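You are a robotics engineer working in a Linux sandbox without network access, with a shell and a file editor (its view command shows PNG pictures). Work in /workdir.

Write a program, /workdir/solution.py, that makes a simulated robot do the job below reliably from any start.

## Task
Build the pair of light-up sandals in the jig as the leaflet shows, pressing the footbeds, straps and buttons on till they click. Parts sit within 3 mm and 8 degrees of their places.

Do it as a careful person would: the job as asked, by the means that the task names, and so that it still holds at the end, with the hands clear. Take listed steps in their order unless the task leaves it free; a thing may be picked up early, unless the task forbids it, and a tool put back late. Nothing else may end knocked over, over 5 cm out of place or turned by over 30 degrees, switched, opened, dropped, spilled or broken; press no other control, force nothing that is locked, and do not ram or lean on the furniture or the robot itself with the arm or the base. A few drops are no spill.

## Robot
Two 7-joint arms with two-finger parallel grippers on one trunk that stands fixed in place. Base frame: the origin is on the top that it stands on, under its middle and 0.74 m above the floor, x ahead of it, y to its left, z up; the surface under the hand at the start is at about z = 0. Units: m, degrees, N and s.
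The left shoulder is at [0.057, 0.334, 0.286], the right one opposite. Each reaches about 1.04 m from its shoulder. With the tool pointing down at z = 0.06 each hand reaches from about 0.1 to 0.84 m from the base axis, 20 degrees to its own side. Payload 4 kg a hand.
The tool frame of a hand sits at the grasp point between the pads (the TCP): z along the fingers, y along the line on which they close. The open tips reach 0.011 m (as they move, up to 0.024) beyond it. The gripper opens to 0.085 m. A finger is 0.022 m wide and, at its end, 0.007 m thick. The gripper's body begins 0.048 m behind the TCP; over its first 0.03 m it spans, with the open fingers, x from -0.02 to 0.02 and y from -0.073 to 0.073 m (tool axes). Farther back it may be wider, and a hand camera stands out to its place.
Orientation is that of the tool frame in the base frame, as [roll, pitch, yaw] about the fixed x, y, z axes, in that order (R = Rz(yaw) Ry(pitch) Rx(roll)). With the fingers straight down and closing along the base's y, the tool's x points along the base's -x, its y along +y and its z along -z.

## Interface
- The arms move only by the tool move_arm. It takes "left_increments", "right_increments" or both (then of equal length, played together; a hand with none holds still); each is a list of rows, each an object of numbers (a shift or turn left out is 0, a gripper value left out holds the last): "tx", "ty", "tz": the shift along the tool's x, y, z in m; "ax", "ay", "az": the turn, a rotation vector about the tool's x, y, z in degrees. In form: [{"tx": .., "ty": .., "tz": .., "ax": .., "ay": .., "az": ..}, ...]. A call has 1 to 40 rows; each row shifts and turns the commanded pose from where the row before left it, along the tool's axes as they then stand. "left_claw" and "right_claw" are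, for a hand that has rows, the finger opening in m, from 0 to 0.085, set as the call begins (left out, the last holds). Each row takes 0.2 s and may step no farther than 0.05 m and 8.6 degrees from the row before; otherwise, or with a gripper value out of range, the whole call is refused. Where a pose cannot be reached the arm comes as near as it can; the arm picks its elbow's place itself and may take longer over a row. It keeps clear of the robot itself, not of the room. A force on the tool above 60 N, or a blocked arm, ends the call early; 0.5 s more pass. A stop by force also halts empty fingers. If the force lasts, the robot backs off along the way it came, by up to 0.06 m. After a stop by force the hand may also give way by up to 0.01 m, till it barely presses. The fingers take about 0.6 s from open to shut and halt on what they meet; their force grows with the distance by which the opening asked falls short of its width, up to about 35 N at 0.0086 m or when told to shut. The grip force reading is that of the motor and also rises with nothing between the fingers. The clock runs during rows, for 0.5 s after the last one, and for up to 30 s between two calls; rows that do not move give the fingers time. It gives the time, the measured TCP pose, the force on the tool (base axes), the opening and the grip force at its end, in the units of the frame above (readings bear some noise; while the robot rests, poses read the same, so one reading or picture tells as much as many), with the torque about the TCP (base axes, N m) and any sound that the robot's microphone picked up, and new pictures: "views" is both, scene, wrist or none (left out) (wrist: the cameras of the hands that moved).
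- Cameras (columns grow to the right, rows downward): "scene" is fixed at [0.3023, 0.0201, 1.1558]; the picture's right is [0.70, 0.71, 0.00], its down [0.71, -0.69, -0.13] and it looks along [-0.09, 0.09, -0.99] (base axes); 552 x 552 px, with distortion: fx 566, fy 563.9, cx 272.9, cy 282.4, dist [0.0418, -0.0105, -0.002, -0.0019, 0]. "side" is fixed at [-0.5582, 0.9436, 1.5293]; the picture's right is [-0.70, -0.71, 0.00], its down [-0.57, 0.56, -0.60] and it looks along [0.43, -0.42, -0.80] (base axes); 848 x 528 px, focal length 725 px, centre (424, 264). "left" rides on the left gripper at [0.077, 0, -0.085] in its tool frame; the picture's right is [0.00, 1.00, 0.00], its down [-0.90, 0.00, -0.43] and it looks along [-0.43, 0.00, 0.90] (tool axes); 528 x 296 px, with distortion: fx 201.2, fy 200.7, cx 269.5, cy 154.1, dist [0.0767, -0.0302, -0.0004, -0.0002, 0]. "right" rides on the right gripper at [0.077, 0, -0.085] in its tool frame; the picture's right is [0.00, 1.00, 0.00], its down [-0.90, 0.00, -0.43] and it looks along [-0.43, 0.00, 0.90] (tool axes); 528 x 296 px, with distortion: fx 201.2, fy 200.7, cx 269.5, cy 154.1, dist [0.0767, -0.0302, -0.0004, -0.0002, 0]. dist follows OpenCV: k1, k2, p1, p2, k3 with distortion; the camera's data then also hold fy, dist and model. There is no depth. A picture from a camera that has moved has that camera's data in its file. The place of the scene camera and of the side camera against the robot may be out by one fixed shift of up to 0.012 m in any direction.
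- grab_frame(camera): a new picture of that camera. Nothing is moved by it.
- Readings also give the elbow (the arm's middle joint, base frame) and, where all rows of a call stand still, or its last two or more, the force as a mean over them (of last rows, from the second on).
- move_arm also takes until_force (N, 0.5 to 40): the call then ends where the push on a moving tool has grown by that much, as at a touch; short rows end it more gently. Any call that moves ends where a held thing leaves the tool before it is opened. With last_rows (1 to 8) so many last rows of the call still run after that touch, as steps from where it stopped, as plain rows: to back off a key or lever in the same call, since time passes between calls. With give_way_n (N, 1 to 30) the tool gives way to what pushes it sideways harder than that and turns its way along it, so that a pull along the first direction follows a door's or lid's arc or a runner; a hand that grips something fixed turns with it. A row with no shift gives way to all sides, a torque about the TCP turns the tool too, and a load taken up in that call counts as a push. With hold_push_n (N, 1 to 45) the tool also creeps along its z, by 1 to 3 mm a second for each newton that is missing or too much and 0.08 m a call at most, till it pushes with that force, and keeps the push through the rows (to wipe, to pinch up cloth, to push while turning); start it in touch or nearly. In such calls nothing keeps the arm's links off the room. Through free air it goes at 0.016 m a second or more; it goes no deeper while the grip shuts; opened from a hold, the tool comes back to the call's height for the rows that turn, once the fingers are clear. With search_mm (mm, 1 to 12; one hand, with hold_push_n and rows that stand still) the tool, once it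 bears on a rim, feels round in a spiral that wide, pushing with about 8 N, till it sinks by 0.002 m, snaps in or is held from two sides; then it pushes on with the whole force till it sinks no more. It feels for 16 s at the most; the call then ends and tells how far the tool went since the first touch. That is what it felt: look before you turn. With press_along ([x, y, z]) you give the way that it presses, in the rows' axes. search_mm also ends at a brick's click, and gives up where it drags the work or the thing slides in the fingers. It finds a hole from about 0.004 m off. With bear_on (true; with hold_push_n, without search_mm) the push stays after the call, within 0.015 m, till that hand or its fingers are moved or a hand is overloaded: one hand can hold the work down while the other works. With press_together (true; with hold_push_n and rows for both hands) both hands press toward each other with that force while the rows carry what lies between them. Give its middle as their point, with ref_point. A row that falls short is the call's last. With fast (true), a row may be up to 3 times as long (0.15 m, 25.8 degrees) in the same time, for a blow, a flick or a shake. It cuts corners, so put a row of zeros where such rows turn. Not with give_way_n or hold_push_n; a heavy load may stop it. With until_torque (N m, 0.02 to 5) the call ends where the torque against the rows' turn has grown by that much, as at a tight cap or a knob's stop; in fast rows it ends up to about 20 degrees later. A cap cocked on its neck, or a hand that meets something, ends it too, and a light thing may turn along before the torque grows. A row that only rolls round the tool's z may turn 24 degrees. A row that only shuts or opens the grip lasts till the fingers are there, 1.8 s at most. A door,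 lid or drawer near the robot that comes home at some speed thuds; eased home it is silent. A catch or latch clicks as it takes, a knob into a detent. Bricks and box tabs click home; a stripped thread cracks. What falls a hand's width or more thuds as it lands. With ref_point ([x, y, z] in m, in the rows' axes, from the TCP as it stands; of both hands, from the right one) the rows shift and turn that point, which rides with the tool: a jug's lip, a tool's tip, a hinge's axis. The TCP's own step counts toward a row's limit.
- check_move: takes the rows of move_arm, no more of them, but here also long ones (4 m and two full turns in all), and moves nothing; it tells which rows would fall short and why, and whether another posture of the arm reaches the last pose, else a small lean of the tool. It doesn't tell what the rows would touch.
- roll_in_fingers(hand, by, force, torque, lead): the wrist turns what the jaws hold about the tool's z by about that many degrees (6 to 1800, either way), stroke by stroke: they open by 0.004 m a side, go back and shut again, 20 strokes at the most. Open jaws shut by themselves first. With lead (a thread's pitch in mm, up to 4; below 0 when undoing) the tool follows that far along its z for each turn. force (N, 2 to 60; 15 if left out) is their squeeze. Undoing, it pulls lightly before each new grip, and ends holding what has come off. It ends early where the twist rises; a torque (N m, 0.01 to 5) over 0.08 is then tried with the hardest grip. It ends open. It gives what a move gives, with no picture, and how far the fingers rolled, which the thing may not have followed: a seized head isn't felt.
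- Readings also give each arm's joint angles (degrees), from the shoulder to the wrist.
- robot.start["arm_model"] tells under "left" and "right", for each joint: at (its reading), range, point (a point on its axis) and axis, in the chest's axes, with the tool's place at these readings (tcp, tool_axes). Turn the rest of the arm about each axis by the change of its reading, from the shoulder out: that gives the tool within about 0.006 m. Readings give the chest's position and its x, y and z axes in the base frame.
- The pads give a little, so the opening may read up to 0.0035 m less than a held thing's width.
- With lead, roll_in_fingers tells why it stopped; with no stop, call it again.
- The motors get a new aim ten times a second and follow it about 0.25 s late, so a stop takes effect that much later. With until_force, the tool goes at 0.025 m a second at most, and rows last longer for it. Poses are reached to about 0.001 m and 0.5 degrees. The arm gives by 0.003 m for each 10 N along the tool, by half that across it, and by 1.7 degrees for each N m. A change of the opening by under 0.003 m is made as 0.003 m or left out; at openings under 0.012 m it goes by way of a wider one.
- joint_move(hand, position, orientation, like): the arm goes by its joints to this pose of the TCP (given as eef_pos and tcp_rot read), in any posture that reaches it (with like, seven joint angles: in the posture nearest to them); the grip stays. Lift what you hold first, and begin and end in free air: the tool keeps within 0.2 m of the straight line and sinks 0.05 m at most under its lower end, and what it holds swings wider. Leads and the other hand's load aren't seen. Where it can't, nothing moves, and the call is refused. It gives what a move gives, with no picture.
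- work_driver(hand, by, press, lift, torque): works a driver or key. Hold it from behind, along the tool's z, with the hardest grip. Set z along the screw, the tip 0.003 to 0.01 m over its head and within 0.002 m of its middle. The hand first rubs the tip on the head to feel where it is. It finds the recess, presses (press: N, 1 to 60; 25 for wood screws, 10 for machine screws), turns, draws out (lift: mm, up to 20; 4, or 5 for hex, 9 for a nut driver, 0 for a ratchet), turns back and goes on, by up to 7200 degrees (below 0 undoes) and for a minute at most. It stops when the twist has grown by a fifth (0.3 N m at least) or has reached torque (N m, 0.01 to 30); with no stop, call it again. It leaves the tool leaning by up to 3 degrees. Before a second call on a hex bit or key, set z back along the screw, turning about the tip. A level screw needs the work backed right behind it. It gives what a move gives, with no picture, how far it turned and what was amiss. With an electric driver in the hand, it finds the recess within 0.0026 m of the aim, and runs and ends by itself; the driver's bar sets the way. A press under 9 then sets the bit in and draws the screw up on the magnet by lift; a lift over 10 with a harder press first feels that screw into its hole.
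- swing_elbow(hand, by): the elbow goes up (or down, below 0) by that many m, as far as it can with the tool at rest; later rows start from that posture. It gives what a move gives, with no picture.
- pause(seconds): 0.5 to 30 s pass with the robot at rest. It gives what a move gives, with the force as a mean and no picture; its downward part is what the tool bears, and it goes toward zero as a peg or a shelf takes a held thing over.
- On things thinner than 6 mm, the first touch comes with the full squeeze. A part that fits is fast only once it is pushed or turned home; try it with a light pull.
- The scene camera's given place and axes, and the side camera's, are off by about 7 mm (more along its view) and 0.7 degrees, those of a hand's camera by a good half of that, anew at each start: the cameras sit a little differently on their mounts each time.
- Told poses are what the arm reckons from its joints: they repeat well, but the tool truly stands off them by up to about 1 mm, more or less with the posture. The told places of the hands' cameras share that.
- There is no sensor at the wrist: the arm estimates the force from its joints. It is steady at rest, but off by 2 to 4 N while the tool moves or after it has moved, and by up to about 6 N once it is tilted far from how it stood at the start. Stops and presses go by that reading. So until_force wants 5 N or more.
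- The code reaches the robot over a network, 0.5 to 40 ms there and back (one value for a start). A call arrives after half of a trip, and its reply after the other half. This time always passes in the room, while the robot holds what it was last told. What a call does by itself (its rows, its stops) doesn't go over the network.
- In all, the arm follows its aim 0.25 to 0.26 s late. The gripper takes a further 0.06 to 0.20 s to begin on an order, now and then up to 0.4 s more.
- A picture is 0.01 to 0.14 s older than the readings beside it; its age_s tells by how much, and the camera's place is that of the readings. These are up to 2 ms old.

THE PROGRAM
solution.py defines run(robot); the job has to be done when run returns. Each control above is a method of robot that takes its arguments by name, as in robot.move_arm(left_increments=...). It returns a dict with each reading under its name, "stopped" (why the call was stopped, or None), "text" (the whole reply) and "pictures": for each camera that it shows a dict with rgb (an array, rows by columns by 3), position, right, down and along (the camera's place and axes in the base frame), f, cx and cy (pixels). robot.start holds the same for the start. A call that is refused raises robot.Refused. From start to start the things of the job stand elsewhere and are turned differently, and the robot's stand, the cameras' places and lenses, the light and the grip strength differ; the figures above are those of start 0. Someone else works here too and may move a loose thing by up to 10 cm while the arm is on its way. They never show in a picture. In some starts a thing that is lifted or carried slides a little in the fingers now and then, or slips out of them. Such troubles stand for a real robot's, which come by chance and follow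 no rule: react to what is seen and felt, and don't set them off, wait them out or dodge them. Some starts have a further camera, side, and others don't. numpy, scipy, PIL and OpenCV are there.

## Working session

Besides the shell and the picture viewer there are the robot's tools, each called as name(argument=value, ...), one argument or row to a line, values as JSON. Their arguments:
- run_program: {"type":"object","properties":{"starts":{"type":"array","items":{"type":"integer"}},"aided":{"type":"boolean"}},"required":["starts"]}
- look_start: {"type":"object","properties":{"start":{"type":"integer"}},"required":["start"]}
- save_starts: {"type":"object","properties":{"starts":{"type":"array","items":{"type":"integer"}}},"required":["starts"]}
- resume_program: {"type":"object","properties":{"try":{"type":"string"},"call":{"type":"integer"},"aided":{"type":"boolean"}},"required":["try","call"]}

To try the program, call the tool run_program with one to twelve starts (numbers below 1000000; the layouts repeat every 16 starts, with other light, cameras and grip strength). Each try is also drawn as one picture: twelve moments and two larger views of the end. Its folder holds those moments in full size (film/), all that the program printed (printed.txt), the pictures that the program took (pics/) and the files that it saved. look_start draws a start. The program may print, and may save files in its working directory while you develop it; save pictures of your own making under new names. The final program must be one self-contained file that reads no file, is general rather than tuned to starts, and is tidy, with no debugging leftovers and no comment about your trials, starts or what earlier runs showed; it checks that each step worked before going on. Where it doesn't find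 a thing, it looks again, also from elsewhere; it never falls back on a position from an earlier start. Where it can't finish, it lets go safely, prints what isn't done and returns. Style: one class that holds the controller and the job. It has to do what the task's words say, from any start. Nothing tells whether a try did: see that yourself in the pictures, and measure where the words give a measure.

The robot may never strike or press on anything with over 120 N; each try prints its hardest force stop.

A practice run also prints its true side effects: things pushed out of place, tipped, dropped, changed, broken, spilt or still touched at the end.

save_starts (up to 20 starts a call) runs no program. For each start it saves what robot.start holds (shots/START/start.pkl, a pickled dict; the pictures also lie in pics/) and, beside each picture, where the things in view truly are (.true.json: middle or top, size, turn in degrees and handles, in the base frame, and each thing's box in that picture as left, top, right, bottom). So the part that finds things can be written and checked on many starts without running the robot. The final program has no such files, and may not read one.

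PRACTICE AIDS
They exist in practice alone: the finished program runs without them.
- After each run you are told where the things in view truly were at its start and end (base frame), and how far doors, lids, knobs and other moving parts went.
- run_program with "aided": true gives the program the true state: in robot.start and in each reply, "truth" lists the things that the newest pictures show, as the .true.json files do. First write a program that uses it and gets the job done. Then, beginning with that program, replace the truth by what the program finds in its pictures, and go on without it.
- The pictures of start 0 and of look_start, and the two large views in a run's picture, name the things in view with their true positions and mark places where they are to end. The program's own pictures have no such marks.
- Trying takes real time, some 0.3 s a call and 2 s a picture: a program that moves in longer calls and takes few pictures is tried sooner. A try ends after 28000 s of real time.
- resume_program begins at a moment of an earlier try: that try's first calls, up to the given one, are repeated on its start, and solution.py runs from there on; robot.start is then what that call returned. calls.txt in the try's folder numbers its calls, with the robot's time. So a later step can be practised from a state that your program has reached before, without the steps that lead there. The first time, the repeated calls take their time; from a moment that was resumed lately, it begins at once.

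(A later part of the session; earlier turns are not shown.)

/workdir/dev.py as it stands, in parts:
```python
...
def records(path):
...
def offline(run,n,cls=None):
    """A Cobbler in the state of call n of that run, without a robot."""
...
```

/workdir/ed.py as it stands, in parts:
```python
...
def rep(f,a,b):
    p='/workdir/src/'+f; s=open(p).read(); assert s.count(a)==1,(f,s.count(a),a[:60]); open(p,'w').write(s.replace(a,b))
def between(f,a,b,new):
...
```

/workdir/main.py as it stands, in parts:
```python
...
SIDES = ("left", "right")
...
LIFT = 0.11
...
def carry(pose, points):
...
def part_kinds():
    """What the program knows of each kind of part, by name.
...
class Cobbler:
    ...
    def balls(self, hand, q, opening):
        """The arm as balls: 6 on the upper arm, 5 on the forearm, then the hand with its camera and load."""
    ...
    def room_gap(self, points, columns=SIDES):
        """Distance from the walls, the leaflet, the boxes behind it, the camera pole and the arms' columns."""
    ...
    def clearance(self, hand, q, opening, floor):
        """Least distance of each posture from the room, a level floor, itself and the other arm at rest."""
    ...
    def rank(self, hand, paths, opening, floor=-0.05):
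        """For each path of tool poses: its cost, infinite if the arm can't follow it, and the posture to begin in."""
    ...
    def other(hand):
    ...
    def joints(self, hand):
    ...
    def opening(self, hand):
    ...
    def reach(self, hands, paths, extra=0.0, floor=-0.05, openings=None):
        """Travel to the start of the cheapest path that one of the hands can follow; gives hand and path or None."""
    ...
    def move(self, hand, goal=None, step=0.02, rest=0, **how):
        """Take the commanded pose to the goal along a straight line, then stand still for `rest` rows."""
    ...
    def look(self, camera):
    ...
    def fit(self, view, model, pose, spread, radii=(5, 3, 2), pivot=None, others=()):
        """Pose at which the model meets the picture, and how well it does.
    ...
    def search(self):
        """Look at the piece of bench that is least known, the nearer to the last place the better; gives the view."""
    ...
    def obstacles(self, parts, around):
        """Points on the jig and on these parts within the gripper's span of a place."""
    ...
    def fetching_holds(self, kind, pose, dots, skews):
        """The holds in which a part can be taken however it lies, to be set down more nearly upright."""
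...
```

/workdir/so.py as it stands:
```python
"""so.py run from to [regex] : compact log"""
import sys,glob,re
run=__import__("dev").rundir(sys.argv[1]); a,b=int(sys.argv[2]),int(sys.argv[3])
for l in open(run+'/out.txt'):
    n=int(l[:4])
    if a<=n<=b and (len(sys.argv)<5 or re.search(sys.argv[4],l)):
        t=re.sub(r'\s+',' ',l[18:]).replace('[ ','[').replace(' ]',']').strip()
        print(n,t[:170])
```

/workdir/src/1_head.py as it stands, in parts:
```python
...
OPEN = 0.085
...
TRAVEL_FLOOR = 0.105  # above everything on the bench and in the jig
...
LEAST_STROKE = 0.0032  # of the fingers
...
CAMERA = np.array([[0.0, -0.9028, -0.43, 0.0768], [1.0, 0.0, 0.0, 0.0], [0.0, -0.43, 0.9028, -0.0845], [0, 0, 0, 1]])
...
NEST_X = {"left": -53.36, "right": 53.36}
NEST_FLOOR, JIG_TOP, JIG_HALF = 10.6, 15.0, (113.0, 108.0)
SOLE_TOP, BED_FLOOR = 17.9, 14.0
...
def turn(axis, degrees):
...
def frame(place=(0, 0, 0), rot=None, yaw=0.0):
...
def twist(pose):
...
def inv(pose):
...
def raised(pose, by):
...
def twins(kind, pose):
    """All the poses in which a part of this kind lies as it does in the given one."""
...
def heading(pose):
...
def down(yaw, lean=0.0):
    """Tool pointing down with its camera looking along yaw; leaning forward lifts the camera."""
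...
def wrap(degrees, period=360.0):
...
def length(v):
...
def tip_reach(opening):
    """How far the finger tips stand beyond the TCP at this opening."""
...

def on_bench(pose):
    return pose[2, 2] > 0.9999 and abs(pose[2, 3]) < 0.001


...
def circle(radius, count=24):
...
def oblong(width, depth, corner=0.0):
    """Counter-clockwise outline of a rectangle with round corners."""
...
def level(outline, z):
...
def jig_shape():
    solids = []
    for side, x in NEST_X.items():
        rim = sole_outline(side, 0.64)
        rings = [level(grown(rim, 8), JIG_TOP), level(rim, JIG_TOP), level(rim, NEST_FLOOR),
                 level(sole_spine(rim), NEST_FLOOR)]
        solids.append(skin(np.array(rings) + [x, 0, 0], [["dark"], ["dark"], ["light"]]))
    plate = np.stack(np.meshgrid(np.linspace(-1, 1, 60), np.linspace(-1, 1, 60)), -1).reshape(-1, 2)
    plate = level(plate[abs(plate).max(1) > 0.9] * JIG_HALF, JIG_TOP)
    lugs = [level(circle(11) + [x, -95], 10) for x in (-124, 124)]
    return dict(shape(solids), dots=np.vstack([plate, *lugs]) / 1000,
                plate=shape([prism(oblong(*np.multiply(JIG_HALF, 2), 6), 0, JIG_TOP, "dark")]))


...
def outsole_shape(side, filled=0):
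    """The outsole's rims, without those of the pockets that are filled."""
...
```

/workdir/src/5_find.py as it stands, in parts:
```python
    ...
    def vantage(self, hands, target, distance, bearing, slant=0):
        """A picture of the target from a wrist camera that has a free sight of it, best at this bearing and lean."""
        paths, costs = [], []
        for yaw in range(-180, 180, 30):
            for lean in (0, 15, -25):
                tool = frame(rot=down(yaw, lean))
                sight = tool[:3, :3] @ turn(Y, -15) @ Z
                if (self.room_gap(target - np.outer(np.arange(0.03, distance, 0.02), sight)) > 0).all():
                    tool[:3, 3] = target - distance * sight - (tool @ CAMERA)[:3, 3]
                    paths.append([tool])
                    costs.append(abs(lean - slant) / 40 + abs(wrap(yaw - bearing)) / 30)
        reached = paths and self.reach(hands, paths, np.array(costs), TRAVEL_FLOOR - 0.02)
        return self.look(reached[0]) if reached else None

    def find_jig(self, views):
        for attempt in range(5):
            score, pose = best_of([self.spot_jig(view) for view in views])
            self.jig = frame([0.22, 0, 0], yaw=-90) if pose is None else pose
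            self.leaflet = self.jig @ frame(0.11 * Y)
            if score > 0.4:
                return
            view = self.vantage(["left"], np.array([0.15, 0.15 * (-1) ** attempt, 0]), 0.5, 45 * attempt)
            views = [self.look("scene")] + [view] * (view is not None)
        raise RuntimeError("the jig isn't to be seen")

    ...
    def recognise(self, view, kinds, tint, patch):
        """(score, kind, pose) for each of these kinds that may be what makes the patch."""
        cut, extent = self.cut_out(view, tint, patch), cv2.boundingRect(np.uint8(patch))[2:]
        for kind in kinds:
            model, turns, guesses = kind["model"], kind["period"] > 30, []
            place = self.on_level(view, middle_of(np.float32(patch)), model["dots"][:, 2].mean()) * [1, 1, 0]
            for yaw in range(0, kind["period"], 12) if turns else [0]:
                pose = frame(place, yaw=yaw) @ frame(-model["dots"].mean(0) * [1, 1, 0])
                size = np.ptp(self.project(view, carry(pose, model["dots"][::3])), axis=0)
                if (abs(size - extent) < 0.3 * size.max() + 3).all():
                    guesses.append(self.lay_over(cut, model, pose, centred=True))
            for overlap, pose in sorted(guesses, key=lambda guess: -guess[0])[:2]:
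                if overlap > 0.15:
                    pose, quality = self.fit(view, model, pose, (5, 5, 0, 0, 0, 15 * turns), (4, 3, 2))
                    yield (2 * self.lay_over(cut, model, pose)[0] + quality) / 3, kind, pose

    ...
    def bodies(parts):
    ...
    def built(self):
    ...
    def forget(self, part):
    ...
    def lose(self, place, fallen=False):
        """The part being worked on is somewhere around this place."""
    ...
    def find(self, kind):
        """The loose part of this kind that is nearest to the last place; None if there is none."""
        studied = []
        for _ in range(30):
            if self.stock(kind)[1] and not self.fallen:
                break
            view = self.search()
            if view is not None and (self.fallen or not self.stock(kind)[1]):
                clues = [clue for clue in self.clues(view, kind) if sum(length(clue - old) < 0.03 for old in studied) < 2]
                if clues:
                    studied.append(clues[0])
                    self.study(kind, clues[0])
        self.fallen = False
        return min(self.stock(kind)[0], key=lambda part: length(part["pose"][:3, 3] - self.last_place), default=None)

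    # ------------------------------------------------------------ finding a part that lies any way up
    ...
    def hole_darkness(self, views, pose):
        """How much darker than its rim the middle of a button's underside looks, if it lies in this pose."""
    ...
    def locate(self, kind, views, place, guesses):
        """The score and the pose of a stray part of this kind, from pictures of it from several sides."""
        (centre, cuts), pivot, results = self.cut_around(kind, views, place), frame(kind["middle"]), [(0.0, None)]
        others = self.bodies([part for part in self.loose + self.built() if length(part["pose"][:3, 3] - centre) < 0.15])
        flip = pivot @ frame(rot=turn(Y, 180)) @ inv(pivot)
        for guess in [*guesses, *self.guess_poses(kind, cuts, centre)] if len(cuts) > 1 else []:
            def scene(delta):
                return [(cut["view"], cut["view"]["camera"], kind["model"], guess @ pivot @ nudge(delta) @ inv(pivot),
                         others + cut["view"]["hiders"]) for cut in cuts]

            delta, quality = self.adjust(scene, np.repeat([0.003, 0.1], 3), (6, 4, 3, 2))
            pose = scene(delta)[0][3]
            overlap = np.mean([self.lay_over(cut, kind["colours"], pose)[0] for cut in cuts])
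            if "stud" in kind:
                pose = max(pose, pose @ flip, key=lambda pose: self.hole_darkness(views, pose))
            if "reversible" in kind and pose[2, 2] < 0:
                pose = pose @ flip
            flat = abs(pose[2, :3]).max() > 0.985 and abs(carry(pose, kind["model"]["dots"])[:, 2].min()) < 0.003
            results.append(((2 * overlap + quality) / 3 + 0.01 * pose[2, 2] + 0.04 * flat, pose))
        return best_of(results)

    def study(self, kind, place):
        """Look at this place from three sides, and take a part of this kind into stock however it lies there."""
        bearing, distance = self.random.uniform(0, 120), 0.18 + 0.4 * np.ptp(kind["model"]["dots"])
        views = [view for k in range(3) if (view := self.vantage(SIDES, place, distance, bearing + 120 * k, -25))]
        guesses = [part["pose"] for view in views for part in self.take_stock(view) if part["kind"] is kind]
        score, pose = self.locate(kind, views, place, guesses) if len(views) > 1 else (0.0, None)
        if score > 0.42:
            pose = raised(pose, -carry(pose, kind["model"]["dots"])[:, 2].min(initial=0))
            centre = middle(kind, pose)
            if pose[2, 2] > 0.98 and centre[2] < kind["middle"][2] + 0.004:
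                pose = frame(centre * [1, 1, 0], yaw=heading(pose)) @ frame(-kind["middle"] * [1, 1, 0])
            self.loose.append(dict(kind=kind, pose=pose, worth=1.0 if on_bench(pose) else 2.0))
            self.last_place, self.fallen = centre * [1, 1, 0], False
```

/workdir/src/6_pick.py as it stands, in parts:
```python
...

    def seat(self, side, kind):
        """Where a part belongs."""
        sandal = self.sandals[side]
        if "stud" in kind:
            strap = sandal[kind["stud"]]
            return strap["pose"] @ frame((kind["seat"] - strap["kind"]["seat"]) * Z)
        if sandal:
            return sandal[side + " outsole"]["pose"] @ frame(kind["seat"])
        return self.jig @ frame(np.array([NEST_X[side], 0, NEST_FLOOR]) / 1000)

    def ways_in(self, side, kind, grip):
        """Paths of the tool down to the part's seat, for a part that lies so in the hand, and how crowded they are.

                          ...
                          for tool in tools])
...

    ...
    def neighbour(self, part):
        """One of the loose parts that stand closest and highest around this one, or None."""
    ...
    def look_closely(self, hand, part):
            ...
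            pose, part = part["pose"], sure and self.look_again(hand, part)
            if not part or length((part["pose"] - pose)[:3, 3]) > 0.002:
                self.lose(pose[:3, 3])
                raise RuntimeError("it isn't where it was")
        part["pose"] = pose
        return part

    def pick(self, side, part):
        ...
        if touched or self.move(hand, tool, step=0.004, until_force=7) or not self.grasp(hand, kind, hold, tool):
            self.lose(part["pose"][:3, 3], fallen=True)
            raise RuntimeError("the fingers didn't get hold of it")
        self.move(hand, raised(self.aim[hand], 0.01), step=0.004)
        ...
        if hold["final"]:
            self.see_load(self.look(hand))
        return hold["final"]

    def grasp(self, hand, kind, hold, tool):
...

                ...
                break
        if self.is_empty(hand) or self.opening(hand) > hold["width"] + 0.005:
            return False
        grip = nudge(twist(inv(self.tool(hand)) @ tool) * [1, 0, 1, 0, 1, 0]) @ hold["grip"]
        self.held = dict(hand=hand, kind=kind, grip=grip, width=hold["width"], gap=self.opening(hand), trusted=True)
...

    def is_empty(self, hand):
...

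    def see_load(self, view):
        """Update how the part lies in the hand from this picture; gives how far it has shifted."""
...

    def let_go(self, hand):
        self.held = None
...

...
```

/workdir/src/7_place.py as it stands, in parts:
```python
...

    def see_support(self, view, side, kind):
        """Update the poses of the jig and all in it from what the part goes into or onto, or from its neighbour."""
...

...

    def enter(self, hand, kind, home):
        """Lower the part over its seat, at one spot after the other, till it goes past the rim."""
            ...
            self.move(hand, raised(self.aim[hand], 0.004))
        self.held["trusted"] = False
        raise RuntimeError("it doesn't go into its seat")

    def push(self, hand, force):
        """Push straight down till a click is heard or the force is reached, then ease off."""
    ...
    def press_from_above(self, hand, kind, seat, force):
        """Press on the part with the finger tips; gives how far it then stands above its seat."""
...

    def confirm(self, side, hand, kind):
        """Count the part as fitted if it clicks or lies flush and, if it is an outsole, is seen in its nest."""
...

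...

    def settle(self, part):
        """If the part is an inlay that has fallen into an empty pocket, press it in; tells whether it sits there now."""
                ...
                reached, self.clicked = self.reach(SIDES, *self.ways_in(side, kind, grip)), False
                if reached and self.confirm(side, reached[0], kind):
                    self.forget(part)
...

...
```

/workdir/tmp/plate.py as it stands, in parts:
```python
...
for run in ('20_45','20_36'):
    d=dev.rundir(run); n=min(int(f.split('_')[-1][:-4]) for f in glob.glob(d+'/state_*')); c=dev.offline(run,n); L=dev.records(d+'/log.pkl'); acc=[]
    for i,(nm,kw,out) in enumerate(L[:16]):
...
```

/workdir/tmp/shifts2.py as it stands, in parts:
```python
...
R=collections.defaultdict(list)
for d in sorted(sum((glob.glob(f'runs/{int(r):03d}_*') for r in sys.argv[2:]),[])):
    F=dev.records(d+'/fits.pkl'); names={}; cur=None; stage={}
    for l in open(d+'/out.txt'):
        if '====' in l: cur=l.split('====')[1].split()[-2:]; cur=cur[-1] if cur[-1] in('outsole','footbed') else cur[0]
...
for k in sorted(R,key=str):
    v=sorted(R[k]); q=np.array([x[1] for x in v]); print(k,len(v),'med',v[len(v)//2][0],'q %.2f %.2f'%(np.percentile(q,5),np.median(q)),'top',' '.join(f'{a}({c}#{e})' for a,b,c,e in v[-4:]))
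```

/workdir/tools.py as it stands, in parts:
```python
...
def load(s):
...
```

```bash
cd /workdir; cp -r src old/src_run020; cat > tmp/e.py <<'E'
import sys; sys.path.insert(0,'/workdir')
from ed import *
# 1 diverse guesses
rep('5_find.py','''            for overlap, pose in sorted(guesses, key=lambda guess: -guess[0])[:2]:
                if overlap > 0.15:
                    pose, quality = self.fit(view, model, pose, (5, 5, 0, 0, 0, 15 * turns), (4, 3, 2))
''','''            for overlap, pose in sorted(guesses, key=lambda guess: -guess[0]):
                if overlap > 0.15 and len(tried) < 3 and (abs(wrap(heading(pose) - tried, kind["period"])) > 20).all():
                    tried = np.append(tried, heading(pose))
                    pose, quality = self.fit(view, model, pose, (5, 5, 0, 0, 0, 15 * turns), (4, 3, 2))
''')
rep('5_find.py','''model, turns, guesses = kind["model"], kind["period"] > 30, []''','''model, turns, guesses, tried = kind["model"], kind["period"] > 30, [], np.zeros(0)''')
# 3 plate
rep('1_head.py','(113.0, 108.0)','(110.0, 105.0)')
rep('1_head.py','lugs = [level(circle(11) + [x, -95], 10) for x in (-124, 124)]','lugs = [level(oblong(16, 24, 6) + [x, -85], 10) for x in (-118, 118)]')
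# 2 seats
between('6_pick.py','    def seat(self, side, kind):','    def ways_in','''    def seat(self, side, kind):
        """Where a part belongs."""
        return self.jig @ frame(np.array([NEST_X[side], 0, NEST_FLOOR]) / 1000 + kind["seat"])

''')
between('7_place.py','    def see_support','    def enter','''    def see_seat(self, view, side, kind, seat):
        """The seat as this picture shows it, or None; judged by what the part goes into or onto, or by its neighbour."""
        shift, sandal = seat @ inv(self.seat(side, kind)), self.sandals[side]
        side = side if sandal else self.other(side)
        support = self.sandals[side].get(kind.get("stud", side + " outsole"))
        model, before = (support["kind"]["model"], support["pose"]) if support else (self.jig_model, self.jig)
        if sandal and "stud" not in kind:
            model = outsole_shape(side, min(len(sandal) - 1, 3))
        others = [(part["kind"]["model"], shift @ part["pose"]) for part in self.built() if part is not support]
        pose, quality = self.fit(view, model, shift @ before, (1.5, 1.5, 0.1, 0.03, 0.03, 1), others=others)
        return pose @ inv(before) @ inv(shift) @ seat if quality > 0.3 else None

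    def home(self, hand, kind, seat):
        """The pose of the tool at which the held part would sit in this seat."""
        return min((twin @ inv(self.held["grip"]) for twin in twins(kind, seat)),
                   key=lambda tool: length(twist(inv(self.aim[hand]) @ tool)[3:]))

    def align(self, side, hand, kind):
        """Hold the part just above its seat, looking at both from afar and from near; gives the seat as it was seen.

        From afar the part may hide its seat, and near its pocket an inlay's edges can't be told from the pocket's."""
        view, seat = self.look(hand), self.seat(side, kind)
        self.see_load(view, 0.0018)
        seen = self.see_seat(view, side, kind, seat)
        seat = seat if seen is None else seen
        home = self.home(hand, kind, seat)
        self.move(hand, raised(home, kind["entry"] + 0.03))
        if self.move(hand, raised(home, kind["entry"] + 0.008), step=0.005, rest=3, until_force=7):
            raise RuntimeError("something is in the way")
        view = self.look(hand)
        if kind["force"]:
            self.see_load(view, 0.0018)
        seat = self.see_seat(view, side, kind, seat)
        if seat is None:
            raise RuntimeError("its seat isn't where it should be")
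        return seat

''')
between('7_place.py','    def confirm','    def settle','''    def confirm(self, side, hand, kind, seat):
        """Count the part as fitted if it clicks or lies flush and, if it is an outsole, is seen in its nest."""
        if not kind["clicks"]:
            fitted = self.press_from_above(hand, kind, seat, 7) < 0.0012
        else:
            if not self.clicked:
                self.press_from_above(hand, kind, seat, 38)
            fitted = self.clicked
        if fitted and not self.sandals[side]:
            pose, quality = self.fit(self.look(hand), kind["model"], seat, (1.5, 1.5, 0.1, 0.03, 0.03, 3),
                                     others=self.bodies(self.built()))
            fitted = quality > 0.5 and length((pose - seat)[:3, 3]) < 0.003
        if fitted:
            self.sandals[side][kind["name"]] = dict(kind=kind, pose=self.seat(side, kind))
        return fitted

    def place(self, side):
        """Bring the held part into its seat and push it home."""
        hand, kind = self.held["hand"], self.held["kind"]
        if not self.reach([hand], *self.ways_in(side, kind, self.held["grip"])):
            raise RuntimeError("the hand can't get to its seat")
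        seat, self.clicked = self.align(side, hand, kind), False
        self.enter(hand, kind, self.home(hand, kind, seat))
        if kind["force"]:
            self.push(hand, kind["force"])
        else:
            self.straddle = self.held["width"] + LEAST_STROKE
        self.let_go(hand)
        if not self.confirm(side, hand, kind, seat):
            self.lose(seat[:3, 3], fallen=True)
            raise RuntimeError("it doesn't sit in its seat")

''')
rep('7_place.py','self.confirm(side, reached[0], kind):','self.confirm(side, reached[0], kind, self.seat(side, kind)):')
# 4 see_load
between('6_pick.py','    def see_load','    def let_go','''    def see_load(self, view, limit):
        """Update how the part lies in the hand from this picture; raises if it has shifted by more than the limit."""
        held, tool = self.held, view["tool"]
        before, tips = tool @ held["grip"], tool @ frame(tip_reach(held["gap"]) * Z)
        spread = ((0.7, 0.5, 0.1, 0.2, 0.4, 1) if held["kind"]["period"] == 360 else
                  (0.7, 0.03, 0.05, 0.03, 0.2, 0.03 if is_small(held["kind"]) else 0.4))
        pose, quality = self.fit(view, held["model"], before, spread, (4, 3, 2), tips)
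        if quality > 0.3:
            held["grip"], view["hiders"][1] = inv(tool) @ pose, (held["model"], pose)
            if length((pose @ inv(before) @ tips - tips)[:3, 3]) > limit:
                raise RuntimeError("it has slid in the fingers")

''')
rep('6_pick.py','self.see_load(self.look(hand))','self.see_load(self.look(hand), 0.0025)')
rep('1_head.py','''def on_bench(pose):''','''def is_small(kind):
    return np.ptp(kind["model"]["dots"]) < 0.045


def on_bench(pose):''')
# 5 width check and doubt
rep('6_pick.py','''        if self.is_empty(hand) or self.opening(hand) > hold["width"] + 0.005:
            return False
''','''        miss = self.opening(hand) - hold["width"]
        if self.is_empty(hand) or (abs(miss) > 0.0025 if is_small(kind) else miss > 0.005):
            return False
''')
rep('6_pick.py','''            self.lose(part["pose"][:3, 3], fallen=True)
            raise RuntimeError("the fingers didn't get hold of it")''','''            self.doubted = part["pose"][2, :3]
            self.lose(part["pose"][:3, 3], fallen=True)
            raise RuntimeError("the fingers didn't get hold of it")''')
rep('7_place.py','''        self.held["trusted"] = False
''','''        self.held["trusted"], self.doubted = False, Z
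''')
rep('2_class.py','''        self.fallen = False
''','''        self.fallen = False
        self.doubted = 0 * Z  # the way up in which a part has turned out not to lie
''')
rep('5_find.py','''                pose = max(pose, pose @ flip, key=lambda pose: self.hole_darkness(views, pose))''','''                pose = max(pose, pose @ flip, key=lambda pose: self.hole_darkness(views, pose) - 0.2 * doubt(pose))''')
rep('5_find.py','''0.01 * pose[2, 2] + 0.04 * flat, pose))''','''0.01 * pose[2, 2] + 0.04 * flat - 0.06 * doubt(pose), pose))''')
rep('5_find.py','''from several sides."""
''','''from several sides."""
        def doubt(pose):
            return max(twin[2, :3] @ self.doubted for twin in twins(kind, pose)) > 0.9

''')
rep('5_find.py','''            self.last_place, self.fallen = centre * [1, 1, 0], False''','''            self.last_place, self.fallen, self.doubted = centre * [1, 1, 0], False, 0 * Z''')
# escalate repeated misses
rep('6_pick.py','''            if not part or length((part["pose"] - pose)[:3, 3]) > 0.002:
                self.lose(pose[:3, 3])
''','''            if not part or length((part["pose"] - pose)[:3, 3]) > 0.002:
                puzzling = len(self.shunned) > 2
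                self.forget(puzzling and part)
                self.lose(pose[:3, 3], fallen=puzzling)
''')
# 6 vantage
between('5_find.py','        paths, costs = [], []\n        for yaw in range(-180, 180, 30)','    def find_jig','''        paths, costs = [], []
        for hand in hands:
            if self.opening(hand) < 0.06 and self.clearance(hand, self.joints(hand)[None], OPEN, 0.05)[0] > 0.005:
                self.move(hand, claw=OPEN, rest=2)
        for yaw, lean, back in itertools.product(range(-180, 180, 30), (0, 15, -25), (0, 0.04)):
            tool = frame(rot=down(yaw, lean))
            sight = tool[:3, :3] @ turn(Y, -15) @ Z
            if (self.room_gap(target - np.outer(np.arange(0.03, distance + back, 0.02), sight)) > 0).all():
                tool[:3, 3] = target - (distance + back) * sight - (tool @ CAMERA)[:3, 3]
                paths.append([tool])
                costs.append(abs(lean - slant) / 40 + abs(wrap(yaw - bearing)) / 30 + 40 * back)
        reached = paths and self.reach(hands, paths, np.array(costs), TRAVEL_FLOOR - 0.02)
        return self.look(reached[0]) if reached else None

''')
E
python3 tmp/e.py && python3 build.py; python3 so.py 20_42 340 420 'NOTE|fit|pick|====|grasp|place|aside|search' | head -60;  python3 so.py 20_55 925 1100 'NOTE|fit|pick|====|grasp|place|aside|search' | head -60
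```

```text
342 pick r z48.6 err [0.28 -0.46 -0.2] F [0.2, 1.1, -0.6] w17.6 g 0.1
343 fit look_closely q0.98 d [-0.35 0.89 -0.] [-0. 0. -0.82] at [279.25 49.17 -0.] 178.2
344 pick r z48.4 err [-0.05 0.43 -0.4] F [0.4, 1.3, -0.5] w17.6 g 0.0
345 pick r z27.9 err [-0.05 -0.07 -0.3] F [-0.2, 0.7, -0.2] w17.6 g 0.2
346 grasp r z28.0 err [-0.05 -0.07 -0.2] F [-0.2, 0.6, 0.0] w12.1 g 39.7
347 grasp r z28.0 err [-0.05 -0.07 -0.2] F [-0.2, 0.7, 0.0] w12.1 g 39.9
348 pick r z38.9 err [-0.15 -0.67 0.7] F [0.3, 0.3, -2.0] w12.1 g 39.6
350 fit see_load q0.95 d [-0.05 0.24 -0.01] [-0.21 -0. -0.01] at [278.89 48.48 111.29] 178.4
350 > place
351 NOTE arch shank for the right sandal: it slipped out of the fingers
352 > search
362 > pick [290.87 16.62] 147 worth 1.00
367 pick r z48.4 err [-0.14 -0.25 -0.4] F [0.5, 0.0, -0.4] w18.0 g 0.0
368 fit look_closely q0.83 d [-0.32 1.44 0.] [0. 0. 0.03] at [288.01 15.87 0.] 146.2
369 pick r z48.3 err [-0.71 -0.27 -0.5] F [0.8, 0.3, -0.5] w18.0 g 0.1
370 pick r z28.3 err [-0.41 0.23 0.1] F [0.7, -0.2, 0.9] w18.0 g 0.1
371 grasp r z28.2 err [-0.41 0.23 0.] F [0.3, -0.3, 0.5] w8.8 g 40.4
372 grasp r z28.2 err [-0.41 0.23 0.] F [0.3, -0.2, 0.5] w8.8 g 39.6
373 pick r z38.7 err [-0.71 0.13 0.5] F [-0.4, 0.0, -1.9] w8.8 g 39.5
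375 fit see_load q0.33 d [0. 1.07 0.] [0.07 0. 0.] at [286.85 15.3 111.51] 146.4
375 > place
377 fit see_load q0.42 d [0.01 0.05 -0.] [0.04 -0. 0.] at [264.57 -182.54 110.2] 90.1
377 fit see_support q1.00 d [-0.44 0.26 -0.08] [-0. -0. -0.33] at [275.73 -182.09 10.41] -90.1
378 place r z60.9 err [-0.24 -0.74 0.3] F [1.1, -0.9, 0.4] w8.8 g 39.8
379 fit see_support q0.99 d [0.97 0.15 0.13] [-0. -0. -0.08] at [275.88 -183.05 10.53] -90.2
392 NOTE arch shank for the right sandal: it doesn't sit in its seat
392 > search
411 > install ==== left ball cushion
411 > pick [422.95 355.57] 0 worth 0.57
415 pick l z47.5 err [-0.11 0.43 -0.14] F [-0.1, 0.4, 0.9] w40.0 g 0.0
416 fit look_closely q0.81 d [0.28 0.53 -0.] [-0. 0. -0.] at [422.79 355.51 -0.] -0.0
417 pick l z47.4 err [0.61 0.09 -0.24] F [-0.2, 0.6, 0.5] w40.0 g 0.0
418 pick l z26.7 err [0.21 -0.31 -0.34] F [-0.1, 1.0, 0.8] w40.0 g 0.0
419 grasp l z26.7 err [0.11 -0.31 -0.34] F [-0.2, 1.1, 0.8] w32.8 g 33.7
420 grasp l z26.7 err [0.11 -0.31 -0.34] F [-0.2, 1.0, 1.1] w32.8 g 34.2
930 > install ==== right flower button
930 > search
932 > search
935 > search
939 > pick [363.1 228.49] 55 worth 0.20
946 pick r z49.6 err [0.35 -0.42 0.09] F [0.4, 0.7, 1.9] w26.0 g 0.0
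947 fit look_closely q0.56 d [-0.05 0.2 -0.] [0. 0. 0.96] at [361.98 229.04 -0.] 41.8
948 pick r z49.9 err [0.62 -0.54 0.39] F [0.2, 0.0, 1.8] w26.0 g 0.1
949 pick r z27.1 err [0.12 -0.34 0.09] F [0.0, 0.6, 0.9] w26.0 g 0.1
950 grasp r z28.6 err [0.42 0.36 1.59] F [0.1, -0.4, 4.2] w15.1 g 26.1
951 grasp r z28.6 err [0.52 0.46 1.59] F [0.2, -0.3, 4.1] w15.1 g 26.0
952 pick r z36.6 err [0.12 -0.54 -0.41] F [0.0, 1.0, 0.8] w15.1 g 26.0
954 fit see_load q0.38 d [-0.44 0.75 0.] [-0.07 -0.04 -0.] at [361.48 229.68 112.01] 41.6
954 > place
956 fit see_load q0.37 d [-0.04 0.07 0.01] [-0.11 -0.07 0.] at [262.27 -132.49 110.21] 29.9
956 fit see_support q0.66 d [0.15 4.12 0.04] [0. -0. -0.16] at [266.25 -133.05 18.34] -90.6
957 place r z103.7 err [-0.02 -0.33 0.17] F [1.3, 1.0, 1.7] w15.1 g 26.3
958 fit see_load q0.32 d [0.04 -0.05 0.01] [-0.01 -0.01 -0.] at [266.4 -133.35 75.12] 29.4
958 fit see_support q0.67 d [0.55 -0.06 0.04] [0. -0. -0.2] at [266.18 -133.6 18.39] -90.8
1053 NOTE flower button for the right sandal: it doesn't go into its seat
1054 > set_aside
1060 > search
1062 > search
1064 > search
1066 > search
1068 > search
1070 > search
1072 > search
1074 > search
1076 > search
1078 > search
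1080 > search
1082 > search
1084 > search
1086 > search
1088 > search
1090 > search
1093 > search
1095 > search
1097 > search
1099 > search
```

```bash
cd /workdir; cat > tmp/nominal.py <<'E'
import sys,dev,glob,re,numpy as np,collections,main,pickle,os
from main import *
R=collections.defaultdict(list); K=part_kinds()
for d in sorted(sum((glob.glob(f'runs/{int(r):03d}_*') for r in sys.argv[1:]),[])):
    F=dev.records(d+'/fits.pkl'); names={}
    n0=min(int(re.search(r'state_(\d+)',f).group(1)) for f in glob.glob(d+'/state_*')); jig=pickle.load(open(f'{d}/state_{n0}.pkl','rb'))['jig']
    for l in open(d+'/out.txt'):
        if '====' in l: w=l.split('====')[1].split(); side=w[0]; cur=' '.join(w[1:])
        if '> place' in l: k=0
        if 'fit see_support' in l: names[int(l[:4])]=side,cur,k; k+=1
    for f in F:
        if f['who']=='see_support':
            side,name,k=names[f['n']]; kind=K[name]
            if 'outsole' in name: continue
            nom=jig@frame(np.array([NEST_X[side],0,NEST_FLOOR])/1000+(K[kind['stud']]['seat'] if 'stud' in kind else 0))
            e=(inv(nom)@f['pose'])[:3,3]*1e3; yaw=wrap(heading(f['pose'])-heading(nom),180)
            R[name.replace('left ','').replace('right ',''),k].append((round(length(e[:2]),1),round(f['q'],2),d[5:].replace('_start','_').lstrip('0'),f['n'],round(yaw,1)))
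for k in sorted(R):
    v=sorted(R[k]); q=np.array([x[1] for x in v]); print(k,len(v),'med',v[len(v)//2][0],'q %.2f %.2f'%(np.percentile(q,5),np.median(q)),'top',' '.join(f'{a}/{y}°({c}#{e} q{b})' for a,b,c,e,y in v[-3:]))
E
./py tmp/nominal.py 19 20
```

```text
('arch shank', 0) 33 med 0.8 q 0.81 0.98 top 1.6/-0.1°(19_40#290 q0.93) 1.6/0.2°(19_28#268 q0.99) 1.7/0.1°(19_33#292 q1.0)
('arch shank', 1) 33 med 0.7 q 0.89 0.97 top 1.6/0.1°(19_33#294 q0.99) 1.7/0.1°(20_44#249 q0.94) 1.8/-0.1°(19_40#292 q0.95)
('ball cushion', 0) 34 med 0.7 q 0.81 0.98 top 1.6/-0.9°(19_33#344 q0.99) 1.6/-0.2°(20_41#374 q1.0) 1.7/0.2°(19_40#319 q0.98)
('ball cushion', 1) 34 med 0.8 q 0.83 0.97 top 1.7/-0.1°(20_41#376 q0.95) 1.7/0.1°(19_29#390 q0.98) 2.0/0.3°(19_40#321 q0.97)
('flower button', 0) 20 med 1.4 q 0.53 0.56 top 2.0/0.3°(19_40#750 q0.65) 2.2/-0.1°(20_37#763 q0.55) 3.0/0.7°(19_40#776 q0.53)
('flower button', 1) 20 med 1.5 q 0.50 0.56 top 2.1/0.4°(20_36#768 q0.47) 2.1/-0.0°(20_37#765 q0.56) 3.2/0.9°(19_40#778 q0.51)
('footbed', 0) 43 med 0.7 q 0.00 1.00 top 1.5/-0.2°(20_45#447 q0.88) 1.8/0.5°(19_28#437 q1.0) 2.2/-0.8°(19_33#406 q1.0)
('footbed', 1) 35 med 0.7 q 0.95 1.00 top 1.6/0.5°(19_28#439 q1.0) 1.9/-0.1°(20_45#449 q0.99) 2.4/-0.8°(19_33#408 q1.0)
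('heel strap', 0) 27 med 1.2 q 0.84 0.95 top 1.7/0.2°(19_28#633 q0.92) 2.2/-0.4°(20_45#805 q0.91) 2.3/0.2°(20_34#605 q1.0)
('heel strap', 1) 27 med 1.1 q 0.87 0.94 top 2.1/0.4°(19_30#617 q0.87) 2.1/0.2°(20_34#607 q1.0) 2.3/-0.3°(20_45#807 q0.93)
('instep strap', 0) 28 med 0.7 q 0.79 0.91 top 1.2/-0.2°(19_40#571 q0.86) 1.2/0.1°(20_41#895 q0.93) 1.5/-0.4°(20_45#741 q0.86)
('instep strap', 1) 28 med 0.9 q 0.92 0.98 top 1.1/-0.2°(20_45#775 q0.99) 1.4/-0.3°(20_45#743 q0.99) 1.5/-0.2°(19_40#573 q0.93)
('light module', 0) 38 med 0.6 q 0.72 0.93 top 1.4/0.1°(19_40#214 q0.86) 1.4/0.5°(20_34#186 q0.97) 1.9/-0.7°(19_26#162 q0.76)
('light module', 1) 38 med 0.9 q 0.69 0.96 top 1.5/0.3°(20_49#186 q0.69) 1.5/0.1°(19_29#212 q0.98) 1.9/-0.3°(19_26#164 q0.68)
('round button', 0) 28 med 1.1 q 0.73 0.89 top 2.0/0.8°(20_37#713 q0.93) 2.1/0.8°(20_34#654 q0.96) 2.4/-0.2°(20_44#720 q0.93)
('round button', 1) 28 med 1.3 q 0.73 0.82 top 2.0/-1.3°(20_45#888 q0.77) 2.1/0.0°(20_44#722 q0.93) 2.2/0.8°(20_34#656 q0.93)
('toe strap', 0) 32 med 0.8 q 0.85 0.94 top 1.7/0.6°(20_34#461 q0.92) 1.7/0.4°(19_40#441 q0.95) 2.0/-0.8°(19_33#464 q0.98)
('toe strap', 1) 32 med 0.7 q 0.91 0.98 top 1.6/-0.1°(19_40#495 q0.98) 1.9/0.4°(19_40#443 q0.98) 2.0/-0.8°(19_33#466 q0.99)
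```

```bash
cd /workdir; cat > tmp/cover0.py <<'E'
import sys,dev,main,numpy as np,pickle,time
from main import *
from multiprocessing import Pool
c=dev.offline('19_33',481); c.loose=[]; c.sandals={s:{} for s in SIDES}
def one(seed):
    r=np.random.default_rng(seed)
    c.jig=frame([r.choice([0.275,0.275,r.uniform(0.2,0.275)]),r.uniform(-0.2,0.18),0],yaw=-90); c.leaflet=c.jig@frame([r.uniform(-0.05,0.05),r.uniform(0.2,0.24),0],yaw=r.uniform(-6,6))
    for hand in SIDES:
        c.resting[hand]=c.balls(hand,np.radians([[0,-16,0,74,0,73,0]]),OPEN)
    name=r.choice(['light module','arch shank','ball cushion','toe strap','instep strap','heel strap','round button','flower button','left outsole','left footbed']); kind=c.kinds[name]
    while True:
        pose=c.jig@frame([r.uniform(-0.58,0.58),r.uniform(-0.27,0.27),0],yaw=r.uniform(0,360)); d=carry(pose,kind['model']['dots'])
        if c.room_gap(d).min()>0.015 and (abs(carry(inv(c.jig),d)[:,:2]).max(1)>0.13).all(): break
    dots=c.obstacles([],pose[:3,3]); res=[]
    for var in ('plain','skew','roll15','roll28'):
        if var.startswith('roll'):
            a=int(var[4:]); H=[(frame(h['tool'][:3,3],turn(np.cross(h['tool'][:3,1],Z),s)@h['tool'][:3,:3]),h['span']) for h in c.fetching_holds(kind,pose,dots,[0]) for s in (a,-a)]
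        else: H=[(h['tool'],h['span']) for h in c.fetching_holds(kind,pose,dots,[0] if var=='plain' else [18,-18,32,-32])]
        ok=bool(H) and any(np.isfinite(c.rank(hand,[[raised(t,LIFT),t] for t,_ in H],np.array([w for _,w in H])+0.006)[0]).any() for hand in SIDES)
        res.append(ok)
        if ok and var=='plain': break
    return name,res,c.jig[:2,3],pose[:2,3],heading(pose),carry(inv(c.jig),pose[:3,3])[:2],(inv(c.leaflet)@pose)[:2,3]
R=Pool(2).map(one,range(1500))
for n,res,j,p,y,rel,lf in sorted(R,key=lambda r:r[0]):
    if not res[0]: print('%-14s'%n,[int(x) for x in res],'jig',(j*1e3).round(),'at',(p*1e3).round(),round(y),'rel',(rel*1e3).round(),'leaf',(lf*1e3).round())
E
time ./py tmp/cover0.py
```

```text
arch shank     [0, 1, 1, 1] jig [275.  34.] at [  76. -499.] 55 rel [ 533. -199.] leaf [ 519. -446.]
arch shank     [0, 1, 1, 1] jig [275.  41.] at [81. 13.] -8 rel [  28. -194.] leaf [  68. -425.]
arch shank     [0, 1, 0, 1] jig [249.  90.] at [  32. -482.] -174 rel [ 572. -217.] leaf [ 628. -394.]
ball cushion   [0, 1, 1, 1] jig [275. 106.] at [  75. -442.] 3 rel [ 548. -200.] leaf [ 534. -387.]
flower button  [0, 1, 1, 1] jig [244. -45.] at [  67. -611.] 101 rel [ 566. -177.] leaf [ 528. -422.]
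heel strap     [0, 1, 1, 1] jig [275. -63.] at [ 496. -643.] -32 rel [580. 221.] leaf [601.  -4.]
heel strap     [0, 1, 0, 1] jig [275.  44.] at [  49. -524.] -24 rel [ 568. -226.] leaf [ 520. -464.]
heel strap     [0, 1, 0, 1] jig [275.  69.] at [  25. -417.] 70 rel [ 486. -250.] leaf [ 424. -476.]
left footbed   [0, 1, 0, 1] jig [ 242. -125.] at [ 239. -693.] 86 rel [568.  -3.] leaf [ 580. -171.]
left footbed   [0, 1, 1, 1] jig [275.  79.] at [ 178. -428.] -119 rel [507. -97.] leaf [ 496. -323.]
left footbed   [0, 1, 1, 1] jig [275. -95.] at [ 478. -631.] -87 rel [537. 203.] leaf [498.  -2.]
left footbed   [0, 1, 0, 1] jig [ 275. -122.] at [536. 401.] 8 rel [-523.  261.] leaf [-522.   78.]
left footbed   [0, 1, 1, 1] jig [ 275. -197.] at [ 521. -633.] -12 rel [436. 246.] leaf [387.  21.]
light module   [0, 1, 1, 1] jig [249. 162.] at [ 161. -397.] 169 rel [559. -88.] leaf [ 491. -353.]
light module   [0, 1, 1, 1] jig [210.  54.] at [  54. -526.] -126 rel [ 579. -156.] leaf [ 535. -449.]
light module   [0, 1, 0, 0] jig [275.  81.] at [  55. -430.] -40 rel [ 511. -220.] leaf [ 575. -403.]
light module   [0, 1, 0, 1] jig [275. 146.] at [ 128. -425.] 97 rel [ 571. -147.] leaf [ 614. -371.]
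light module   [0, 1, 1, 1] jig [270.  28.] at [  81. -519.] -175 rel [ 547. -189.] leaf [ 510. -437.]
round button   [0, 0, 0, 0] jig [205. 138.] at [  43. -415.] 32 rel [ 553. -163.] leaf [ 538. -421.]
toe strap      [0, 1, 1, 1] jig [275. -19.] at [  49. -571.] 5 rel [ 551. -226.] leaf [ 591. -432.]
real	1m32.224s
user	2m57.867s
sys	0m0.266s
```

```bash
cd /workdir; grep -n "toe strap" runs/019_start33/out.txt | head; python3 so.py 20_49 485 560 | cut -c1-170 | head -90
```

```text
500: 449  833.2 r 878  > install ==== left toe strap
536: 481  876.5 r 939  > install ==== right toe strap
538: 481  876.5 r 940    NOTE toe strap for the right sandal: no hand can get at it
543: 484  890.5 r 951    NOTE toe strap for the right sandal: no hand can get at it
547: 486  892.2 r 954    NOTE toe strap for the right sandal: no hand can get at it
551: 488  901.4 r 964    NOTE toe strap for the right sandal: no hand can get at it
555: 490  910.2 r 972    NOTE toe strap for the right sandal: no hand can get at it
559: 492  911.6 r 974    NOTE toe strap for the right sandal: no hand can get at it
563: 495  923.2 r 985    NOTE toe strap for the right sandal: no hand can get at it
567: 497  926.8 r 988    NOTE toe strap for the right sandal: no hand can get at it
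485 sink l z80.7 err [-0.14 -0.15 -0.48] F [0.7, 1.1, 1.4] w22.4 g 36.9
486 sink l z79.9 err [-0.07 -0.37 0.2] F [0.6, 0.8, 1.7] w22.4 g 36.6
487 sink l z78.2 err [-0.08 -0.22 -0.01] F [0.5, 0.6, 1.7] w22.4 g 37.1
488 sink l z77.1 err [0.21 0.02 0.38] F [1.6, 0.3, 1.7] w22.4 g 37.2
489 push l z76.1 err [0.11 -0.28 1.38] F [0.8, 0.1, 3.9] w22.4 g 37.0
490 push l z75.9 err [0.31 -0.38 3.18] F [0.1, 0.8, 8.7] w22.4 g 36.5
491 push l z75.8 err [0.31 -0.48 5.08] F [0.1, 0.8, 13.5] w22.4 g 36.6
492 push l z75.7 err [0.51 -0.68 6.98] F [-0.6, 1.5, 18.4] w22.4 g 37.1
493 push l z74.5 err [0.21 -0.68 7.78] F [-2.6, 1.9, 22.6] w22.4 g 36.8 {'heard': 'snap'}
494 push l z74.6 err [0.11 -0.58 0.6] F [1.1, -1.3, 4.3] w22.4 g 36.7
495 let_go l z73.5 err [0.11 -0.58 -0.5] F [0.2, -0.7, 0.9] w30.5 g 0.0
496 rise l z134.4 err [0.01 0.42 0.2] F [2.5, 1.8, -0.1] w30.5 g 0.0
496 > install ==== right toe strap
496 > pick [187.1 -495.97] 16 worth 0.42
496 > travel left [197.82 -484.13 163.9] yaw -132 lean 47
498 hover l z164.4 err [0.58 0.13 0.5] F [0.6, 2.1, 3.7] w46.4 g 0.1
500 pick l z85.5 err [-0.09 -0.09 -0.46] F [-1.8, 2.0, 2.6] w46.4 g 0.1
501 fit look_closely q0.56 d [-0.2 0.12 0.] [-0. -0. -0.06] at [187.61 -494.86 0.] 16.1
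502 pick l z86.0 err [0.23 -0.13 0.04] F [-1.8, 2.0, 2.7] w46.4 g 0.0
503 pick l z54.5 err [0.03 -0.23 0.6] F [0.1, 1.9, 5.0] w46.4 g 0.1
504 grasp l z54.2 err [-0.07 -0.03 0.3] F [-0.1, 1.3, 4.5] w12.4 g 0.1
505 grasp l z54.0 err [-0.07 -0.03 0.1] F [-0.2, 1.4, 4.5] w12.4 g 0.1
505 NOTE toe strap for the right sandal: the fingers didn't get hold of it
506 rise l z130.5 err [-0.17 0.67 0.33] F [0.2, 1.5, 0.9] w12.4 g 0.1
506 > search
506 > travel right [255.21 -428.8 178.57] yaw 30 lean 25
506 > travel left [444.9 329.9 660.] yaw -0 lean 50
510 > travel left [185.87 -396.54 124.36] yaw -90 lean 15
510 > travel right [444.9 -330.1 660.] yaw -0 lean 50
514 > travel left [201.95 -421.01 131.7] yaw 60 lean 25
517 > travel right [238.19 -448.85 124.36] yaw 180 lean 15
517 > travel left [444.9 329.9 660.] yaw -0 lean 50
522 > search
522 > travel right [170.23 -473.09 189.1] yaw -150 lean 15
524 > travel right [223.61 -411.34 124.36] yaw -150 lean 15
526 > travel right [210.45 -437.5 131.7] yaw 0 lean 25
529 > travel left [178.3 -405.35 131.7] yaw 90 lean 25
529 > travel right [444.9 -330.1 660.] yaw -0 lean 50
533 > pick [146.47 -450.14] 37 worth 2.00
533 NOTE toe strap for the right sandal: no hand can get at it
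533 > pick [179.51 -349.22] 178 worth 0.35
533 > travel left [184.34 -333.41 163.63] yaw -2 lean 14
536 hover l z163.8 err [0.16 -0.09 0.17] F [1.4, -0.2, 1.2] w12.4 g 0.1
538 pick l z88.7 err [-0.11 0.61 -0.08] F [0.2, -0.2, 0.9] w12.4 g 0.1
539 fit look_closely q0.41 d [0.51 -0.2 -0.] [0. -0. 0.12] at [178.46 -349.76 -0.] 177.2
540 pick l z89.1 err [0.42 0.18 0.32] F [0.2, -0.2, 1.0] w12.4 g 0.2
541 pick l z53.5 err [-0.38 0.08 -0.13] F [0.2, 1.7, 2.4] w12.4 g 0.1
542 grasp l z53.7 err [-0.38 0.08 0.07] F [0.2, 1.6, 2.5] w4.9 g 34.2
543 grasp l z53.7 err [-0.38 0.08 0.07] F [0.3, 1.6, 2.5] w4.3 g 34.1
544 grasp l z53.7 err [-0.38 0.08 0.07] F [0.2, 1.7, 2.6] w4.3 g 34.0
545 pick l z63.8 err [-0.68 0.38 0.17] F [0.6, 1.7, -0.2] w4.3 g 33.8
546 rise l z146.6 err [0.02 -0.22 0.05] F [1.5, 2.2, 1.1] w4.3 g 33.6
546 > set_aside
546 > travel left [408.12 -132.15 163.7] yaw -45 lean 14
549 put_down l z78.9 err [-0.02 -0.35 0.2] F [1.0, 1.0, 1.6] w4.3 g 33.8
550 put_down l z53.6 err [0. 0. 0.] F [1.2, 1.3, 1.2] w4.3 g 34.0 {'stopped': "stopped in row 11 (left hand): the force on the tool changed by as much as was asked; the c
551 let_go l z53.3 err [-0.3 0.1 -0.3] F [2.1, 1.4, 1.9] w11.9 g 0.1
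552 rise l z134.2 err [0.5 -0.5 0.22] F [1.2, 1.2, -0.1] w11.9 g 0.1
552 > pick [146.47 -450.14] 37 worth 2.00
552 NOTE toe strap for the right sandal: no hand can get at it
552 > search
552 > travel right [156.77 -439.3 196.12] yaw 180 lean 0
552 > travel left [444.9 329.9 660.] yaw -0 lean 50
556 > travel left [174.83 -413.1 124.36] yaw -90 lean 15
556 > travel right [444.9 -330.1 660.] yaw -0 lean 50
```

```bash
cd /workdir; cat tmp/appr.py; cat fv.py; for r in 016_start1 017_start17 019_start33 020_start49; do grep -h -A4 "==== right toe strap" runs/$r/out.txt | cut -c1-150; tail -1 runs/$r/out.txt | cut -c1-200; done
```

```text
import sys,dev,main,numpy as np,time
from main import *
for run,n,side,name in (('19_33',481,'right','toe strap'),('19_33',481,'left','toe strap'),('19_28',650,'right','heel strap')):
    c=dev.offline(run,n); kind=c.kinds[name]
    def travel(hand,tool,posture):
        print('  travel',hand,tool[:3,3].round(3),np.degrees(posture).round(0)); return True
    c.travel=travel; c.move=lambda *a,**k:None
    for part in c.stock(kind)[0]:
        t=time.time()
        try:
            hand,hold=c.approach(side,part); print(run,name,part['pose'][:2,3].round(3),hand,'final',hold['final'],'skew %.0f'%heading(hold['turn']),'t%.1f'%(time.time()-t))
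        except RuntimeError as e: print(run,name,part['pose'][:2,3].round(3),e)
"""fv.py run call [call...] : overlays of the fits made at these calls"""
import sys,glob,pickle,cv2,types,numpy as np,dev,tools,main
from main import *
run=dev.rundir(sys.argv[1]); F=dev.records(run+'/fits.pkl'); c=Cobbler.__new__(Cobbler); ims=[]
opts=[a for a in sys.argv[2:] if '=' in a]; o=dict(a.split('=') for a in opts)
L=dev.records(run+'/log.pkl')
for n in [int(a) for a in sys.argv[2:] if '=' not in a]:
    fs=[f for f in F if f['n']==n]; rgb=L[n][2]['pictures'][L[n][1]['camera']]['rgb'].astype(np.float32)
    if not fs: ims.append(cv2.resize(rgb.astype(np.uint8),None,fx=1.5,fy=1.5)); continue
    v=dict(fs[0]['view'],rgb=rgb); sc=float(o.get('s',1.5)); half=(396/sc,222/sc)
    things=[] if 'raw' in o else [(f['model'],f['pose']) for f in fs]
    im=dev.overlay(c,v,things,centre=None if sc==1.5 else fs[int(o.get('c',0))*(len(fs)>1)]['pose'][:3,3],half=half,scale=sc,others=[*v['hiders'],*fs[-1]['others']])
    cv2.putText(im,f"{n} "+' '.join(f"{f['who']} {f['q']:.2f}" for f in fs),(5,15),0,0.5,(255,255,0)); ims.append(im[:444,:792])
tools.save('a',tools.grid(ims,min(2,len(ims))))
 318  832.6 r 667  NOTE not done: light module of the right sandal, arch shank of the left sandal, arch shank of the right sandal, ball cushion of the left sandal, ball cushion of the right sandal, le
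 237  498.5 r 484    NOTE arch shank for the right sandal: no hand can get at it
 481  876.5 r 939  > install ==== right toe strap
 481  876.5 r 939    > pick [ 187.15 -496.74] 16 worth 0.38
 481  876.5 r 940    NOTE toe strap for the right sandal: no hand can get at it
 481  876.5 r 940    > search 
 481  876.5 r 940      > travel right [ 256.63 -429.68  178.98] yaw 30 lean 25
 502  939.6 r 997    NOTE toe strap for the right sandal: no hand can get at it
 496  849.9 r 749  > install ==== right toe strap
 496  849.9 r 749    > pick [ 187.1  -495.97] 16 worth 0.42
 496  849.9 r 749      > travel left [ 197.82 -484.13  163.9 ] yaw -132 lean 47
 498  856.4 r 753      hover l z164.4 err [0.58 0.13 0.5 ] F [0.6, 2.1, 3.7] w46.4 g 0.1 
 500  860.6 r 756      pick l z85.5 err [-0.09 -0.09 -0.46] F [-1.8, 2.0, 2.6] w46.4 g 0.1 
 669 1364.3 r1145    NOTE toe strap for the right sandal: no hand can get at it
```

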